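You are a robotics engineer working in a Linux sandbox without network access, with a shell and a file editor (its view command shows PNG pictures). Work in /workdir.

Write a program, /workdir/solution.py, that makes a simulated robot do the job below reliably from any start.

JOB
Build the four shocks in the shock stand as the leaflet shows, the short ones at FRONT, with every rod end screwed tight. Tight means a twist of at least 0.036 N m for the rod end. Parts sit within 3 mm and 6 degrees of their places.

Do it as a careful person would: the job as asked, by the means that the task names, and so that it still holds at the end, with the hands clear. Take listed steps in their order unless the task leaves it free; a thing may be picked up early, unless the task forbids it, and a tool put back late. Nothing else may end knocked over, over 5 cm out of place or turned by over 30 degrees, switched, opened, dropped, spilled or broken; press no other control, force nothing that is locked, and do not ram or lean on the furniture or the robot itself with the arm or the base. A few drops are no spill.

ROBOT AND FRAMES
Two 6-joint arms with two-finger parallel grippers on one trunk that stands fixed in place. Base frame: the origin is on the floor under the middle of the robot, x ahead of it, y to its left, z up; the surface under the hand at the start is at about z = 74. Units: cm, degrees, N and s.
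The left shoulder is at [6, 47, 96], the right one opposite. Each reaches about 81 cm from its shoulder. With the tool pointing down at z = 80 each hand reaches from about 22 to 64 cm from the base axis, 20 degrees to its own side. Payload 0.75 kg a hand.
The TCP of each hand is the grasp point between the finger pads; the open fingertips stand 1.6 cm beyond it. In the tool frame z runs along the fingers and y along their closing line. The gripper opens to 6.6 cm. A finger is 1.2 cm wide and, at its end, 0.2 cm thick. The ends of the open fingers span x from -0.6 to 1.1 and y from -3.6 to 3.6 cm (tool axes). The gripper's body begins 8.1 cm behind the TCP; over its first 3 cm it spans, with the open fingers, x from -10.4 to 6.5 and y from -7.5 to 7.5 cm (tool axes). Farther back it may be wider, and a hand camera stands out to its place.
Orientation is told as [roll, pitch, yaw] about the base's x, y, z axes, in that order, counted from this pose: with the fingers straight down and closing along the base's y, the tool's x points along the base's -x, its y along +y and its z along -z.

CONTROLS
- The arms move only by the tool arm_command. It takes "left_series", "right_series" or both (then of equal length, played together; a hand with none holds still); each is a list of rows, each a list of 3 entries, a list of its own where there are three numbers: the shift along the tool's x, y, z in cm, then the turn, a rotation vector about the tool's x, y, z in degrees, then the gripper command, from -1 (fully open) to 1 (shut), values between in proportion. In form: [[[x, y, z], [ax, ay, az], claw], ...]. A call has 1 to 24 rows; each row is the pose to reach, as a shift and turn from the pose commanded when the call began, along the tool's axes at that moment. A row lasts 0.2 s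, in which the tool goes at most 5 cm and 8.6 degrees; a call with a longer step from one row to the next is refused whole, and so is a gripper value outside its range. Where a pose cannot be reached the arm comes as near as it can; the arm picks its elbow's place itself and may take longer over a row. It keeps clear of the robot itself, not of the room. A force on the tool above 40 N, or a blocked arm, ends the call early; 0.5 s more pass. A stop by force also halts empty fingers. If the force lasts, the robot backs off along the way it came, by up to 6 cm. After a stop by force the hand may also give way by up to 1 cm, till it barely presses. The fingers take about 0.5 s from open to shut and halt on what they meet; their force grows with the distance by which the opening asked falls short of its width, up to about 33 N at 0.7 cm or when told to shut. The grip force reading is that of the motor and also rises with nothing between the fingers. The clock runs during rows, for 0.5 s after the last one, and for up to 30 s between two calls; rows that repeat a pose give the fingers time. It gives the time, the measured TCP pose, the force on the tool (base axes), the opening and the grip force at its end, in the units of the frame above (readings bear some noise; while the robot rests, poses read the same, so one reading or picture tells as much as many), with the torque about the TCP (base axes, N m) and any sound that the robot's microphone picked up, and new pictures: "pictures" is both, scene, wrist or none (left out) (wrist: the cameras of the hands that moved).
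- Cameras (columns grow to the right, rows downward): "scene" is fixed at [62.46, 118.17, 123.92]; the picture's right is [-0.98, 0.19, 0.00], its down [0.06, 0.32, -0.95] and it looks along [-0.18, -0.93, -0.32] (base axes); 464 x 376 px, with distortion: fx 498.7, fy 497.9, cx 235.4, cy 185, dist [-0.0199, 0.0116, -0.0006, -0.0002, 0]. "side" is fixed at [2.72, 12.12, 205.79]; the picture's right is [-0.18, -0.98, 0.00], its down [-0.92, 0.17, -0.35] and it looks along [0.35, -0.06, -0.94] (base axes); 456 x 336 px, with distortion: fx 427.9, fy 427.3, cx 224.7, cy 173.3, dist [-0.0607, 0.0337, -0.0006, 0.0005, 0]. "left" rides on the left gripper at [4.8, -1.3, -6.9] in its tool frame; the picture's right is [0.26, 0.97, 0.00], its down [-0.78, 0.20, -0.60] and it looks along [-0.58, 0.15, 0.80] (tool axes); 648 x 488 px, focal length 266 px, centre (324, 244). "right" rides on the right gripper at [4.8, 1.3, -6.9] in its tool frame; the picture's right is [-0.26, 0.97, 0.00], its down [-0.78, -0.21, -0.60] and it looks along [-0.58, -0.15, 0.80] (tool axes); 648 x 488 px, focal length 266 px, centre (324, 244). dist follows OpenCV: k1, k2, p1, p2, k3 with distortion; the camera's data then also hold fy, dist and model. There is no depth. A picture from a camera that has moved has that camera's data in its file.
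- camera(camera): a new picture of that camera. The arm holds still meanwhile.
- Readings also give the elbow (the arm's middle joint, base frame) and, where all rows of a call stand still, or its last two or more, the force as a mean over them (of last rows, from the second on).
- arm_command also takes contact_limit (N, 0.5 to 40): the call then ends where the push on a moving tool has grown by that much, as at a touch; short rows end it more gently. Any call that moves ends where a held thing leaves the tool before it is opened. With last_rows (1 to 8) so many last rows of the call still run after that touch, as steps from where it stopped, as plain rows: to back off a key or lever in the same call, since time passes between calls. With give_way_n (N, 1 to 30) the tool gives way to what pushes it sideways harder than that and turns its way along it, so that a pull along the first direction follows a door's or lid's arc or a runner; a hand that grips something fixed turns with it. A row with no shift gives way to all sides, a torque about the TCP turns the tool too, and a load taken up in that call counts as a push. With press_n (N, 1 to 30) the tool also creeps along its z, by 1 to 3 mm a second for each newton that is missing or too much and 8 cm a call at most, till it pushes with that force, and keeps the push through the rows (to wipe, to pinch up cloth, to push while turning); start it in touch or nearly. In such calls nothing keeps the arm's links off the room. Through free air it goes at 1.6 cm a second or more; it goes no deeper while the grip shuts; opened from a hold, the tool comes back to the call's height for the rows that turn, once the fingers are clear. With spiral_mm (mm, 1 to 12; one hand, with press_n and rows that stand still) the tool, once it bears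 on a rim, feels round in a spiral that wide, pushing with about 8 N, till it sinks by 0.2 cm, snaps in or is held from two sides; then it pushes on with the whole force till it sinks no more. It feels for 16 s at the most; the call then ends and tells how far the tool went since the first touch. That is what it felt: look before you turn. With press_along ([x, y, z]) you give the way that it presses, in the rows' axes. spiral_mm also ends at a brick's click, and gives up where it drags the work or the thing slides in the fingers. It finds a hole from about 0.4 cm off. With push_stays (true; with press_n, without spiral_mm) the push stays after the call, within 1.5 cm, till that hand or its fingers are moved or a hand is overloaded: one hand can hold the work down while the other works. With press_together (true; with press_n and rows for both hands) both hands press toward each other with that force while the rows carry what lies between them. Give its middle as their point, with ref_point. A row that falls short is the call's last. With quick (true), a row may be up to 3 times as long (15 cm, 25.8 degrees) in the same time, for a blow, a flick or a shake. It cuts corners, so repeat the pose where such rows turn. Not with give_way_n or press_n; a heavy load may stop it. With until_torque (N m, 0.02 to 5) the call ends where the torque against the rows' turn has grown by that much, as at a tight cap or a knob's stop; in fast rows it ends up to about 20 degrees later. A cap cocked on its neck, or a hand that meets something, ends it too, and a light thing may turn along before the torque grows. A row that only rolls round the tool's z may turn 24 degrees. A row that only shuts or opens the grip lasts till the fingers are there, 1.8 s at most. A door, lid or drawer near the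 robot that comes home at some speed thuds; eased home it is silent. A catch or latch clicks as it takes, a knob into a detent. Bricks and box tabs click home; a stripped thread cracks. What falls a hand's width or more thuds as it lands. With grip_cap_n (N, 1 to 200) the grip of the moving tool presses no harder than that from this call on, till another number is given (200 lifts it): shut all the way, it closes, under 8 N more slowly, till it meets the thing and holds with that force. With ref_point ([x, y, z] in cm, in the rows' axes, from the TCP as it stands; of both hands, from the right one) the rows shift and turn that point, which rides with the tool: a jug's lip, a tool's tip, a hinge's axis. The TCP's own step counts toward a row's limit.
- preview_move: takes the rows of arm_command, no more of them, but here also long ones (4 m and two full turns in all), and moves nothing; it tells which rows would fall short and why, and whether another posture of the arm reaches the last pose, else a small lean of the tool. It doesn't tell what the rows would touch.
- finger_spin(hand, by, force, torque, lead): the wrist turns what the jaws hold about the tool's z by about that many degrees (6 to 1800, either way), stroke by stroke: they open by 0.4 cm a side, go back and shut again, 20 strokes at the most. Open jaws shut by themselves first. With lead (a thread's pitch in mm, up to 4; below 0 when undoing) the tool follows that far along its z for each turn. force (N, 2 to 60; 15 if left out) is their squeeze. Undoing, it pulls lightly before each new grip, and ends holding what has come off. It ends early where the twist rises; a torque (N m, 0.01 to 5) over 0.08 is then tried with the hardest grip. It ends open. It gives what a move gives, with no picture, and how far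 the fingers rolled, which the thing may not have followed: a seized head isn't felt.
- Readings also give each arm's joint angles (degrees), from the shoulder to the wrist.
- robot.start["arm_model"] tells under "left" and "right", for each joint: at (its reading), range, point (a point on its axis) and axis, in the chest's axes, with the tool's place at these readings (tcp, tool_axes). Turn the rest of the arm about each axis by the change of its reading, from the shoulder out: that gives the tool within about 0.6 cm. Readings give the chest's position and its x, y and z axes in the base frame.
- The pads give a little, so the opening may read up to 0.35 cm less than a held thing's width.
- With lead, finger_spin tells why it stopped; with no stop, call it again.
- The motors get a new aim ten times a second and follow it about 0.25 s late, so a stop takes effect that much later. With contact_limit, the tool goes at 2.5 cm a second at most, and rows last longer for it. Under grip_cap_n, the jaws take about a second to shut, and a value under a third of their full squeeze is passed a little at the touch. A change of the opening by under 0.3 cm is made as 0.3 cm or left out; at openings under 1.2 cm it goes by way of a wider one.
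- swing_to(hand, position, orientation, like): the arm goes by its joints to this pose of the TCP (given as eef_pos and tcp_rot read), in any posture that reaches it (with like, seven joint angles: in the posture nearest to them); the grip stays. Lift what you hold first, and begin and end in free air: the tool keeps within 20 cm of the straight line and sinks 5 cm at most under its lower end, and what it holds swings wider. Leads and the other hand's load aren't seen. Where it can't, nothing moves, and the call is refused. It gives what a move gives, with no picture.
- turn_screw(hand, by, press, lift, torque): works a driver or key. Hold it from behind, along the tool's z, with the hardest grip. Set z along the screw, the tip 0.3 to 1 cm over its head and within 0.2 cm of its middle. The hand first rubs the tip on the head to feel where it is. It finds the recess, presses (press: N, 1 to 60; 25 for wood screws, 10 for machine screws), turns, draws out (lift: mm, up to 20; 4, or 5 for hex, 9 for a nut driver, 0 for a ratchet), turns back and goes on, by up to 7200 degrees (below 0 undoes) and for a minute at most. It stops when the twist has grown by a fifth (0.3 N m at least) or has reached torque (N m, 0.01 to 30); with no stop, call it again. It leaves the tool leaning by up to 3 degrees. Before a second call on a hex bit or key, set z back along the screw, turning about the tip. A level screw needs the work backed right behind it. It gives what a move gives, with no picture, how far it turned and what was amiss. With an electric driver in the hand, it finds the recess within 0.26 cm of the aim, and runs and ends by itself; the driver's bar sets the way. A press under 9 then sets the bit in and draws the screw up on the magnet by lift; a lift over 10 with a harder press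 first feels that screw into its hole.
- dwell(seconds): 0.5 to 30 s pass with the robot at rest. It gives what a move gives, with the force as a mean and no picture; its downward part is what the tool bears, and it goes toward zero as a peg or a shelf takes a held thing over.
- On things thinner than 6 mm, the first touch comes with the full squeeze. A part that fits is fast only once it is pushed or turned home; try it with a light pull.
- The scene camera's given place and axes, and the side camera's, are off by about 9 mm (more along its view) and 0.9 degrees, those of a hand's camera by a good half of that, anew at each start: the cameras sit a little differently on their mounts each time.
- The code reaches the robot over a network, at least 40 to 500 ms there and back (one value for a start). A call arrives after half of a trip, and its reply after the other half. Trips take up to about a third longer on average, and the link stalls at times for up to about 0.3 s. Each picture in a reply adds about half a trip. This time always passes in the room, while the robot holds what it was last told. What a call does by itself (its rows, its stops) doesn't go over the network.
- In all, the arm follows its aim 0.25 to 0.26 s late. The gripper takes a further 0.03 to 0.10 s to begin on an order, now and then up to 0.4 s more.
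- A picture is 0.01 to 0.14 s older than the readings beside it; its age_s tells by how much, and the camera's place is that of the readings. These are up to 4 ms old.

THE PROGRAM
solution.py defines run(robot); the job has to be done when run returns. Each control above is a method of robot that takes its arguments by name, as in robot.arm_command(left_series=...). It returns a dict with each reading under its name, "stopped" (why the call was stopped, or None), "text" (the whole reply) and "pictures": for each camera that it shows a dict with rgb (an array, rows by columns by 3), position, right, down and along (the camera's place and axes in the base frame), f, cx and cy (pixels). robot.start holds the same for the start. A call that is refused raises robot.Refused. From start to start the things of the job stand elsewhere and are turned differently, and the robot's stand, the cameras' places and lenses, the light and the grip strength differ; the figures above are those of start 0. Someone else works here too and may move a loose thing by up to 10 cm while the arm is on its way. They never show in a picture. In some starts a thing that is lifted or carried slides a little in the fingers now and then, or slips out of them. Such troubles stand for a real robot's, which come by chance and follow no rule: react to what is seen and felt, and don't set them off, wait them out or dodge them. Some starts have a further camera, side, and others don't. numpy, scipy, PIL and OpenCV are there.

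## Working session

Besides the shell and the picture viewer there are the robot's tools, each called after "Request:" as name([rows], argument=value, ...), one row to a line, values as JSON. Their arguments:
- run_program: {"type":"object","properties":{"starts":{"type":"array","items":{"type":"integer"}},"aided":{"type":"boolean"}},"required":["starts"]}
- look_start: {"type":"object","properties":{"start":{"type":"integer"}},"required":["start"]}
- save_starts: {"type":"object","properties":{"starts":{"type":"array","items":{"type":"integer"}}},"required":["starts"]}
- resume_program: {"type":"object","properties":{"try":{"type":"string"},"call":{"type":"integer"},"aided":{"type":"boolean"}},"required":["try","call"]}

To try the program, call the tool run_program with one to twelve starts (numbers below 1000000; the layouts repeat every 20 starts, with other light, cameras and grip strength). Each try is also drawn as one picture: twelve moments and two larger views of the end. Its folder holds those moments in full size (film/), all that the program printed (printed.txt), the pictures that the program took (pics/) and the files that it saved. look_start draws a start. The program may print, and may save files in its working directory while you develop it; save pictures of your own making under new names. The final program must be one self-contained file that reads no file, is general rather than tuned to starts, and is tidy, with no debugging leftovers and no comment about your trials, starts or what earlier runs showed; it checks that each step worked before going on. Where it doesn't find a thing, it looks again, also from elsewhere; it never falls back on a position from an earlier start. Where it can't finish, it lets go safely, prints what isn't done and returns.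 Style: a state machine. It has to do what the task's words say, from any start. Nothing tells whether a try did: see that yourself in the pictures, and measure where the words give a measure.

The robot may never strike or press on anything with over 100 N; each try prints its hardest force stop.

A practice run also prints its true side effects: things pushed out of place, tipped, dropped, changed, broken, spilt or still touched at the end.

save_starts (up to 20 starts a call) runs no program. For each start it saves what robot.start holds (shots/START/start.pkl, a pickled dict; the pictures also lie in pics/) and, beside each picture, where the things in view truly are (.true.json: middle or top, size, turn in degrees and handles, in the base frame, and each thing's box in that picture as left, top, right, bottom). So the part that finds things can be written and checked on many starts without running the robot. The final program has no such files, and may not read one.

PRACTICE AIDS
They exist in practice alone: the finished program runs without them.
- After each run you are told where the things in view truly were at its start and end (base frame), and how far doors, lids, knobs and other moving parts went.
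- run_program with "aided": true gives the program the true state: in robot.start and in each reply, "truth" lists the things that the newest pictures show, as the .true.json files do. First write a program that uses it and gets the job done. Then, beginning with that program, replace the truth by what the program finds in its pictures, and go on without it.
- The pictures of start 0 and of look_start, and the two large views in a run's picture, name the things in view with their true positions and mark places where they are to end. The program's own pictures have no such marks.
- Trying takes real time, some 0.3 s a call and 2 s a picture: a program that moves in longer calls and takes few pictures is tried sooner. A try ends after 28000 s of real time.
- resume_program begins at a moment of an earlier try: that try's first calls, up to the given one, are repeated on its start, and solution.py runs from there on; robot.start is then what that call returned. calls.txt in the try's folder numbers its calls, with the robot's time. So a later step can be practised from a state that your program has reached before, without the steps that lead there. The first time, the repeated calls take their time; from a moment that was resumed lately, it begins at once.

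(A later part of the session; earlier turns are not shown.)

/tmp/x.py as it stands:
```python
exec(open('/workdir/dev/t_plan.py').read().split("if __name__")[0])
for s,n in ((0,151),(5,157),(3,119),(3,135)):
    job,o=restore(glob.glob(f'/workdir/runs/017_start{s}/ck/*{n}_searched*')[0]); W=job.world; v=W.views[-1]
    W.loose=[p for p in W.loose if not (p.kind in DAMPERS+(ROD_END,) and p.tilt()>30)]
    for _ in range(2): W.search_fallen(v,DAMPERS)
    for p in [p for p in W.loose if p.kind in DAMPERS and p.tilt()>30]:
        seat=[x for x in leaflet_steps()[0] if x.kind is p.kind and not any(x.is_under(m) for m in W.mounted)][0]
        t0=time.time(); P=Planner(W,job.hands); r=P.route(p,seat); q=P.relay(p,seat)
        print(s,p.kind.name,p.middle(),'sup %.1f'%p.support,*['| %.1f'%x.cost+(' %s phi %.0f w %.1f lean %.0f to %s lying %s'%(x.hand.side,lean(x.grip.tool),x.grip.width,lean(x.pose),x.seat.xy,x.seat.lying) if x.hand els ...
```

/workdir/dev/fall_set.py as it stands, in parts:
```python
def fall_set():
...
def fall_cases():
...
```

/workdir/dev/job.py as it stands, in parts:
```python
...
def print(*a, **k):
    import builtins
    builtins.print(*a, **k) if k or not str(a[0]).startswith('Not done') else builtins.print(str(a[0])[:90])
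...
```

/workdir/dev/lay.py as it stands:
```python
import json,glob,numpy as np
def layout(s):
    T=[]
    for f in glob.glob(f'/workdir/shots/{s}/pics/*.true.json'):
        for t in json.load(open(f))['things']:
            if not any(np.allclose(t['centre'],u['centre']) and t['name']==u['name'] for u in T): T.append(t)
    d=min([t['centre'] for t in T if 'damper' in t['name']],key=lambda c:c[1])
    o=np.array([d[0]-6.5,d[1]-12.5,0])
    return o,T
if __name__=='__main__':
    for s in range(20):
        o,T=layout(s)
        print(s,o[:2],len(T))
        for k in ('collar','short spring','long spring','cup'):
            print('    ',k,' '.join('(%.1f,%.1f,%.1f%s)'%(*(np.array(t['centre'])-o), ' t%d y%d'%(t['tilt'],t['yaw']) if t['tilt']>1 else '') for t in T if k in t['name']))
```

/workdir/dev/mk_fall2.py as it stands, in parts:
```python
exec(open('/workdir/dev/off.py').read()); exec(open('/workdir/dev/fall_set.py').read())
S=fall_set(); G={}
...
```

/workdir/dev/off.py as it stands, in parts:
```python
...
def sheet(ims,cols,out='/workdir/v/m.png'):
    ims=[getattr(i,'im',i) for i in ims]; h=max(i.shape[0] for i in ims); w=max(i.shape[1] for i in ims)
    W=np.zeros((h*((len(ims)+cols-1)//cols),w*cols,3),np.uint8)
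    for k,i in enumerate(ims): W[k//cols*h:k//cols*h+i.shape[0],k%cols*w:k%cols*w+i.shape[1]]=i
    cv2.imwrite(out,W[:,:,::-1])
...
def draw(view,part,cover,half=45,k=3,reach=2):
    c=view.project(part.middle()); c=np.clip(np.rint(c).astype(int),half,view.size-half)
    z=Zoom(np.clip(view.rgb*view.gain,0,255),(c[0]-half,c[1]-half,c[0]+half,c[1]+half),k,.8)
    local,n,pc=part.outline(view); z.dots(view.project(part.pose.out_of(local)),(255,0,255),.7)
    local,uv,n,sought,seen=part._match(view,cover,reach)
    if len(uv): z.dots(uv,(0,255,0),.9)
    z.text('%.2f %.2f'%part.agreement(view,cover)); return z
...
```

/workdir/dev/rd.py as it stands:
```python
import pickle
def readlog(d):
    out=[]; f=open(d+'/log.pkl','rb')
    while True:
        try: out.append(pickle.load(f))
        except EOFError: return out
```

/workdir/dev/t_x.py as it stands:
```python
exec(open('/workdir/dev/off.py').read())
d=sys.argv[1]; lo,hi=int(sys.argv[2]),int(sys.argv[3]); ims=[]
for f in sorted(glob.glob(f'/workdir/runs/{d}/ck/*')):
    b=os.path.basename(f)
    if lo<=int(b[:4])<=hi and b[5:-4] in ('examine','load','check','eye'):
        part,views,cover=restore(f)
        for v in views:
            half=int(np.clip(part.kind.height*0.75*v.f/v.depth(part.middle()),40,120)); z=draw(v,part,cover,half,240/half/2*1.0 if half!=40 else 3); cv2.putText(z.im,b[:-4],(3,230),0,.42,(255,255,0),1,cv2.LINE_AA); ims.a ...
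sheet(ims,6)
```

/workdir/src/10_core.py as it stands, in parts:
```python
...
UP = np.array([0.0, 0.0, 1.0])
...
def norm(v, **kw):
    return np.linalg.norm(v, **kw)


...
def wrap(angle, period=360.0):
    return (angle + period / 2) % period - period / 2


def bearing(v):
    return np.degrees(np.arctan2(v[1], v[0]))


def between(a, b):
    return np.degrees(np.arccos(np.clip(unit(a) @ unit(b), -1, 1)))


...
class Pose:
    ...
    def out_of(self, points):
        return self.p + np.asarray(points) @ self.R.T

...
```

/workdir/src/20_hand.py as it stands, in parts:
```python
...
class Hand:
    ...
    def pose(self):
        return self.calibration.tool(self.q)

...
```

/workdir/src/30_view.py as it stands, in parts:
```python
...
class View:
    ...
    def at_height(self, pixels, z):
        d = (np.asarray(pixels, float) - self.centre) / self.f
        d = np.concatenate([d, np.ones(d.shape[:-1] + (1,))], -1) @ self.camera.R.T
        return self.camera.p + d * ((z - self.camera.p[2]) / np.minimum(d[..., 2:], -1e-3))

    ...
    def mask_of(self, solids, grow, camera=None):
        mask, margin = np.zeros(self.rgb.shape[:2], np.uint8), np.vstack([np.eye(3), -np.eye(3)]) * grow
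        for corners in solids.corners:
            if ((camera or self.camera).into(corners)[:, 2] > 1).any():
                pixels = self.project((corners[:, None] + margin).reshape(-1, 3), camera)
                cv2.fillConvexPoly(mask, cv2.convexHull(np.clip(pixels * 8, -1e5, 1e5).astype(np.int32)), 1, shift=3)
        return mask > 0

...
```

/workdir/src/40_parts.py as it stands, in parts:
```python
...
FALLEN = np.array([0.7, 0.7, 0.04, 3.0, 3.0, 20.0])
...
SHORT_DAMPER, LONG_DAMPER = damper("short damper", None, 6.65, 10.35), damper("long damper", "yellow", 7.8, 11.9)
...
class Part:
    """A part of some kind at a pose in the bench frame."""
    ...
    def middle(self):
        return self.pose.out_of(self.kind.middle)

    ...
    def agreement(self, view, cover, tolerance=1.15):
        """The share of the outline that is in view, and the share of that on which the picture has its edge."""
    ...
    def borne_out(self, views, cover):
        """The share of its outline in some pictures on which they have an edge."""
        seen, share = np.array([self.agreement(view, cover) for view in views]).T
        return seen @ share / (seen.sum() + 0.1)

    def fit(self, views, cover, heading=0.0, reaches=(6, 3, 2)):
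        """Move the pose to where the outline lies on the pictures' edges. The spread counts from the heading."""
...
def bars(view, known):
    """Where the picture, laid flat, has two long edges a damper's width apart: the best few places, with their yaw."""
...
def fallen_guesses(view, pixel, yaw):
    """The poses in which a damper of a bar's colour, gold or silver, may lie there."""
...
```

```bash
cd /workdir && cat > dev/t_fall.py <<'E'
exec(open('/workdir/dev/off.py').read()); exec(open('/workdir/dev/fall_set.py').read())
C=fall_cases(); ims=[]; st=[]
for d,n,v,w,parts in C:
    vis=[p for p in parts if p.visible]
    if not vis: continue
    cover=w.cover(); B=bars(v,v.fingers|v.mask_of(cover+w.leaflet,0.1))
    for p in vis:
        body=p.pose.out_of(4.2*UP); yaw=bearing(p.pose.R[:,2])
        near=[b for b in B if norm(v.at_height(b[0],body[2])-body)<2 and abs(wrap(b[1]-yaw,180))<13]
        G=[g for b in near for g in fallen_guesses(v,*b) if g.kind is p.kind]
        for g in G: g.fit([v],cover)
        best=max(G,key=lambda g:g.borne_out([v],cover),default=None)
        ok=best is not None and norm(best.middle()-p.middle())<.6 and between(best.pose.R[:,2],p.pose.R[:,2])<10
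        q=Part(p.kind,p.pose,FALLEN); q.fit([v],cover); a=q.agreement(v,cover)
        st.append((p.kind is LONG_DAMPER,bool(near),bool(G),ok,ok and best.agreement(v,cover)[1]>.6,a[1]>.6))
        z=draw(v,q,cover,64,1.1); cv2.putText(z.im,'%s %d %s'%(d[-2:],n,''.join('01'[int(x)] for x in st[-1][1:5])),(3,135),0,.4,(255,255,0),1); 
        if not st[-1][4]: ims.append(z)
st=np.array(st)
for g in (0,1): print('long' if g else 'short',(st[:,0]==g).sum(),st[st[:,0]==g,1:].mean(0))
sheet(ims[:80],10)
E
python3 dev/t_fall.py
```

```text
short 84 [0.8  0.6  0.27 0.17 0.58]
long 57 [0.72 0.72 0.53 0.42 0.95]
```

View /workdir/v/m.png

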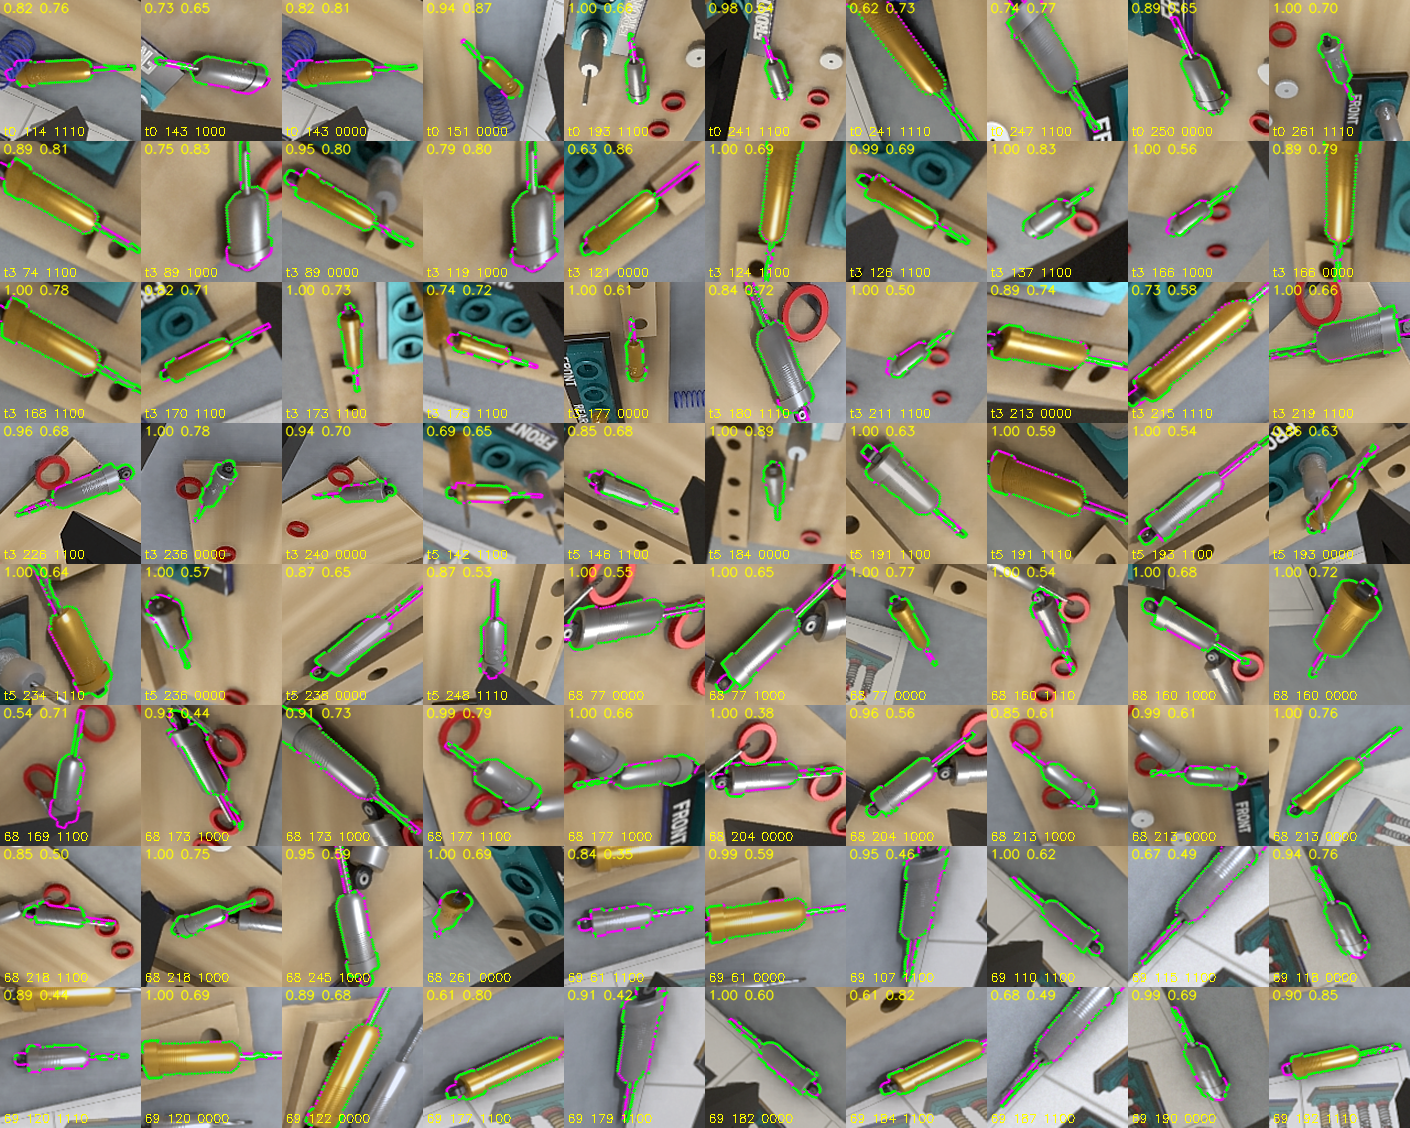

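```bash
cd /workdir && sed -n '/^\[84 /,/^\[152 /p' runs/020_start68/log.txt | grep -E "==|move r|settled|load|opening" | sed -e 's/dq \[[^]]*\]//; s/T \[[^]]*\]//' | cut -c1-200; python3 dev/t_x.py 020_start68 88 150
```

```text
[84 183]    opening r 0.0 -> 0.26 33.3 
[85 185]    move r 4 to [ 6.4  23.35 90.72] miss [-0.15 -0.03 -0.1 ]  F [-2.5, -2.8, -1.2]  op 0.26 32.9 
[85 185] == carry
[86 190]    move r 22 to [-0.11 -2.56 91.79] miss [-0.16 -0.05  0.08]  F [-2.8, 0.3, -0.6]  op 0.26 33.2 
[90 197]    load True mid [ 0.03 -2.47 85.47] yaw 118 tilt 0.4 slid [-0.06 -0.18 -0.  ] agree [0.61 0.79 0.86 0.93] ['long damper [ 0.1 -2.5 85.4] y-67.0 t1']
[91 200]    move r 5 to [-0.3  -2.42 91.69] miss [0.04 0.06 0.05]  F [2.8, 1.8, -0.9]  op 0.26 33.1 
[94 203]    load True mid [-0.12 -2.21 85.38] yaw 90 tilt 0.6 slid [ 0.03  0.02 -0.1 ] agree [0.59 0.97 0.85 0.88] ['long damper [-0.1 -2.2 85.2] y-99.0 t0']
[94 203] == insert
[95 205]    move r 3 to [-0.19 -2.5  90.09] miss [0.09 0.1  0.11]  F [3.4, 2.0, 0.1]  op 0.26 32.8 
[96 206]    move r 1 to [-0.16 -2.5  90.09] miss [-0.08  0.04  0.  ]  F [0.2, 0.6, -0.8]  op 0.26 33.4 
[97 208]    move r 1 to [-0.16 -2.5  90.09] miss [-0.07  0.03  0.01]  F [0.9, 0.9, 0.2]  op 0.26 32.4 
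[98 209]    move r 1 to [-0.16 -2.5  90.09] miss [-0.06 -0.    0.  ]  F [-1.1, -1.7, -3.0]  op 0.26 33.3 
[99 210]    move r 1 to [-0.16 -2.5  90.09] miss [-0.08 -0.01 -0.01]  F [-2.0, -1.5, -2.4]  op 0.26 32.3 
[100 212]    move r 1 to [-0.16 -2.5  90.09] miss [-0.06  0.01  0.01]  F [-2.7, -1.3, -1.4]  op 0.26 33.1 
[100 212]    settled r [-0.09  0.01  0.01] [-0.03  0.29  0.17]
[101 214]    move r 4 to [-0.02 -2.43 88.33] miss [ 0.05 -0.01  0.19]  F [-1.5, 0.1, -0.1]  op 0.26 33.0 
[102 215]    move r 4 to [ 0.05 -2.39 87.82] miss [0.21 0.19 0.7 ]  F [-0.8, 0.1, 2.0]  op 0.26 32.8 
[103 217]    move r 4 to [-0.19 -2.5  91.66] miss [-0.01  0.03 -0.11]  F [2.2, 1.4, -2.1]  op 0.26 33.2 
[103 217] == carry
[104 219]    move r 1 to [-0.19 -2.5  91.66] miss [ 0.02 -0.05  0.02]  F [-0.9, -1.8, -1.7]  op 0.26 32.9 
[106 219]    load True mid [-0.03 -2.57 85.27] yaw 90 tilt 1.6 slid [ 0.28 -0.06 -0.22] agree [0.57 0.94 0.86 0.9 ] ['long damper [ 0.  -2.6 85.2] y-95.0 t2']
[106 219] == put_aside
[106 219] == carry
[108 229]    move r 16 to [ 6.26 12.34 90.41] miss [ 0.07 -0.17  0.04]  F [1.0, 0.1, -1.7]  op 0.26 32.9 
[111 234]    load True mid [ 6.63 12.3  83.97] yaw 94 tilt 0.4 slid [ 0.3  -0.14 -0.15] agree [0.57 0.98 0.87 0.89] ['long damper [ 6.6 12.3 83.9] y-88.0 t0']
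[111 234] == insert
[112 236]    move r 2 to [ 6.2  12.31 89.43] miss [ 0.07 -0.03  0.1 ]  F [2.3, 1.1, -1.7]  op 0.26 33.1 
[113 238]    move r 1 to [ 6.22 12.29 89.43] miss [-0.01  0.01  0.08]  F [0.9, 1.5, -0.7]  op 0.26 33.2 
[113 238]    settled r [-0.02  0.04  0.08] [ 0.24  0.17 -0.02]
[114 240]    move r 4 to [ 6.31 12.35 87.68] miss [ 0.02 -0.02  0.09]  F [1.5, -0.2, -0.6]  op 0.26 33.1 
[114 240] == release
[115 240]    opening r 1.38 -> 1.36 0.1 
[116 242]    move r 3 to [ 6.38 12.37 90.33] miss [-0.12 -0.1  -0.02]  F [-1.6, -1.3, -1.0]  op 1.36 0.1 
[116 242] == check
[118 242] == choose
[118 242] == approach
[120 251]    move r 6 to [ 5.4  11.93 94.17] miss [-0.08 -0.1  -0.08]  F [-5.0, -4.0, -1.7]  op 1.96 0.0 
[121 251] == pick
[122 254]    move r 6 to [ 6.58 12.64 87.91] miss [-0.03 -0.08  0.14]  F [-1.1, -0.9, -0.9]  op 1.96 0.0 
[122 254]    settled r [-0.03 -0.08  0.14] [-0.13 -0.   -0.25]
[123 256]    move r 1 to [ 6.58 12.65 87.  ] miss [-0.03 -0.02  0.08]  F [-8.3, -7.1, -1.3]  op 1.96 0.0 
[123 256]    settled r [-0.03 -0.03  0.08] [-0.4   0.28  0.12]
[124 257]    opening r 0.0 -> 0.24 32.6 
[125 259]    move r 4 to [ 6.57 12.61 90.1 ] miss [ 0.13  0.08 -0.05]  F [7.1, 5.2, 0.5]  op 0.24 33.0 
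[125 259] == carry
[126 263]    move r 16 to [ 0.09 -7.15 91.12] miss [-0.13  0.    0.02]  F [-3.3, 0.0, -2.1]  op 0.24 33.0 
[129 269]    load True mid [-0.11 -7.14 85.49] yaw 95 tilt 0.4 slid [-0.19  0.07 -0.03] agree [0.72 0.93 0.79 0.95] ['long damper [ 0.  -7.1 85.3] y-87.0 t1']
[129 269] == insert
[130 271]    move r 3 to [ 0.13 -7.17 89.35] miss [ 0.17 -0.12  0.01]  F [2.6, 0.5, -0.4]  op 0.28 33.2 
[131 272]    move r 1 to [ 0.17 -7.2  89.35] miss [0.05 0.01 0.02]  F [-0.7, 0.3, -1.8]  op 0.28 32.7 
[132 274]    move r 1 to [ 0.17 -7.2  89.35] miss [-0.03 -0.03 -0.01]  F [-1.6, -1.7, -0.3]  op 0.28 32.8 
[133 275]    move r 1 to [ 0.17 -7.2  89.35] miss [-0.01  0.02 -0.  ]  F [-1.4, -1.5, -2.0]  op 0.28 33.3 
[133 275]    settled r [-0.01  0.   -0.  ] [0.09 0.22 0.33]
[134 277]    move r 4 to [ 0.31 -7.14 87.59] miss [ 0.17 -0.02  0.27]  F [-2.7, -1.8, 1.0]  op 0.28 32.9 
[135 279]    move r 4 to [ 0.38 -7.12 87.08] miss [0.35 0.11 0.79]  F [-5.4, -3.3, 2.8]  op 0.28 33.3 
[136 281]    move r 4 to [ 0.13 -7.17 90.92] miss [ 0.07 -0.14 -0.11]  F [0.4, -1.2, -0.9]  op 0.28 33.2 
[136 281] == carry
[137 282]    move r 1 to [ 0.13 -7.17 90.92] miss [ 0.05 -0.03 -0.09]  F [4.3, 2.3, -1.6]  op 0.28 33.3 
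[139 282]    load True mid [-0.22 -7.29 85.18] yaw 96 tilt 2.7 slid [ 0.32  0.06 -0.23] agree [0.74 0.86 0.79 0.96] ['long damper [-0.2 -7.3 85. ] y-90.0 t3']
[139 282] == insert
[140 284]    move r 2 to [ 0.15 -7.21 89.39] miss [ 0.03 -0.01  0.01]  F [0.4, -0.2, -1.1]  op 0.28 33.2 
[140 284]    settled r [ 0.02 -0.03  0.01] [-0.13  0.04  0.22]
[141 286]    move r 4 to [ 0.3  -7.14 87.63] miss [0.72 0.16 1.39]  F [-0.1, 0.5, 7.8]  op 0.28 33.0 
[142 288]    move r 3 to [ 0.15 -7.21 90.96] miss [-0.   -0.02 -0.06]  F [3.5, 1.1, -0.9]  op 0.28 32.9 
[142 288] == carry
[143 289]    move r 1 to [ 0.15 -7.21 90.96] miss [-0.03  0.   -0.05]  F [3.1, 1.9, -2.6]  op 0.28 33.0 
[145 289]    load True mid [-0.35 -7.3  85.26] yaw 93 tilt 3.9 slid [ 0.94 -0.01 -0.59] agree [0.65 0.86 0.79 0.89] ['long damper [-0.3 -7.3 85.1] y-96.0 t4']
[145 289] == insert
[146 291]    move r 2 to [ 0.17 -7.2  89.38] miss [ 0.01 -0.    0.16]  F [0.8, 1.6, -0.7]  op 0.28 32.5 
[146 291]    settled r [0.   0.04 0.16] [0.22 0.04 0.13]
[147 293]    move r 4 to [ 0.32 -7.17 87.62] miss [ 0.05 -0.02  0.2 ]  F [-3.3, -1.5, 0.5]  op 0.28 32.8 
[148 295]    move r 4 to [ 0.4  -7.13 87.11] miss [0.24 0.12 0.69]  F [-4.3, -1.2, 3.3]  op 0.28 32.8 
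[148 295] == release
[149 296]    opening r 1.38 -> 1.36 0.1 
[150 298]    move r 3 to [ 0.55 -7.08 90.17] miss [ 0.08  0.1  -0.01]  F [5.9, 2.3, -1.4]  op 1.36 0.0 
[150 298] == check
```

View /workdir/v/m.png

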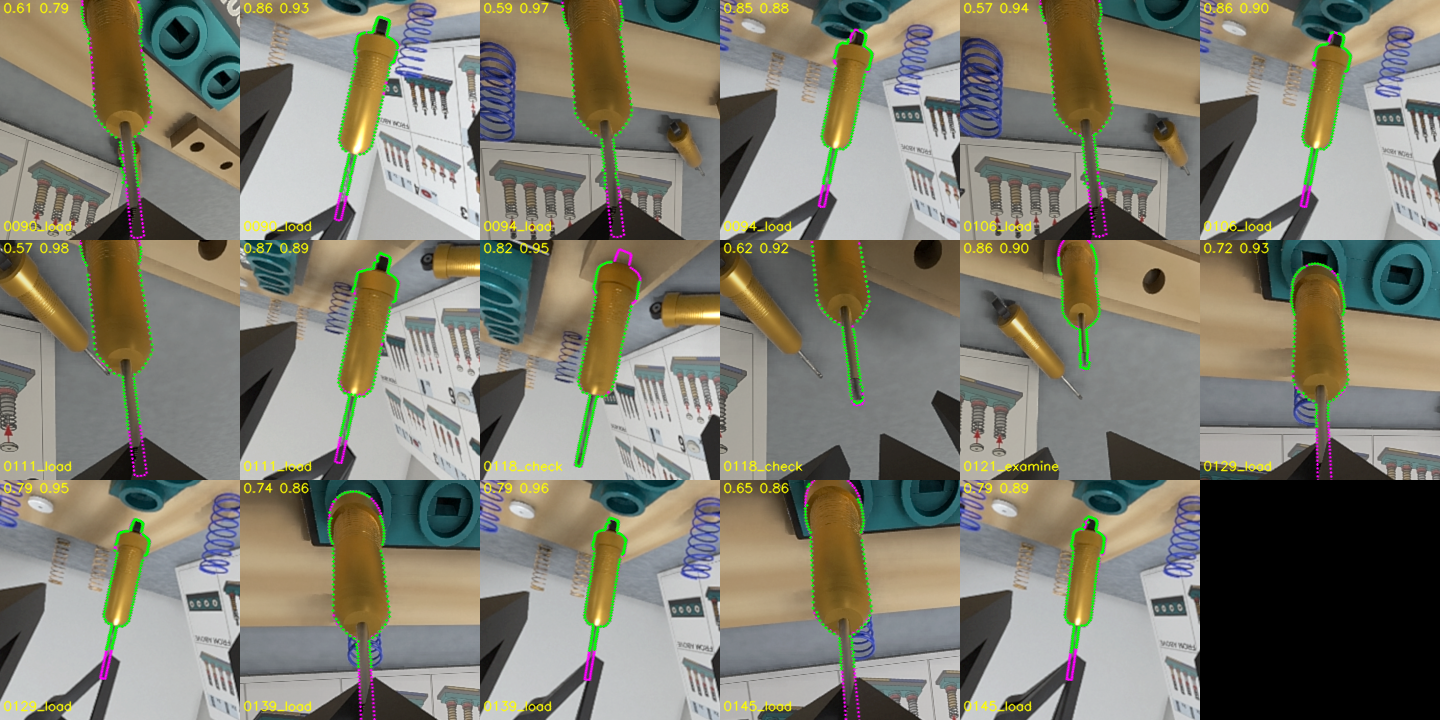

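```bash
cd /workdir && ls && wc -l src/*.py && cat build.py && ls runs | tail -20
```

```text
build.py
dev
old
pics
runs
shots
solution.py
src
start0
v
   352 src/10_core.py
   209 src/20_hand.py
   201 src/30_view.py
   320 src/40_parts.py
   196 src/50_world.py
   365 src/60_plan.py
   503 src/70_job.py
  2146 total
#!/usr/bin/env python3
"""build.py            -> final solution.py (src only)
   build.py dev/x.py.. -> src + dev/log.py + the given files"""
import sys, glob
files = sorted(glob.glob('/workdir/src/[0-9]*.py'))
extra = [a for a in sys.argv[1:] if a.endswith('.py')]
sets = [a for a in sys.argv[1:] if '=' in a]
text = ''.join(open(f).read() for f in files)
if len(sys.argv) > 1:
    text += '\n\n' + open('/workdir/dev/log.py').read() + '\n' + '\n'.join(sets) + '\n' + ''.join('\n' + open(f).read() for f in extra)
compile(text, 'solution.py', 'exec')
open('/workdir/solution.py', 'w').write(text)
print(len(text.splitlines()), 'lines')
013_start5
014_start0
015_start0
016_start0
017_start0
017_start19
017_start3
017_start5
018_start42
018_start43
018_start55
018_start59
019_start61
019_start64
019_start66
019_start67
020_start68
020_start69
020_start71
020_start72
```

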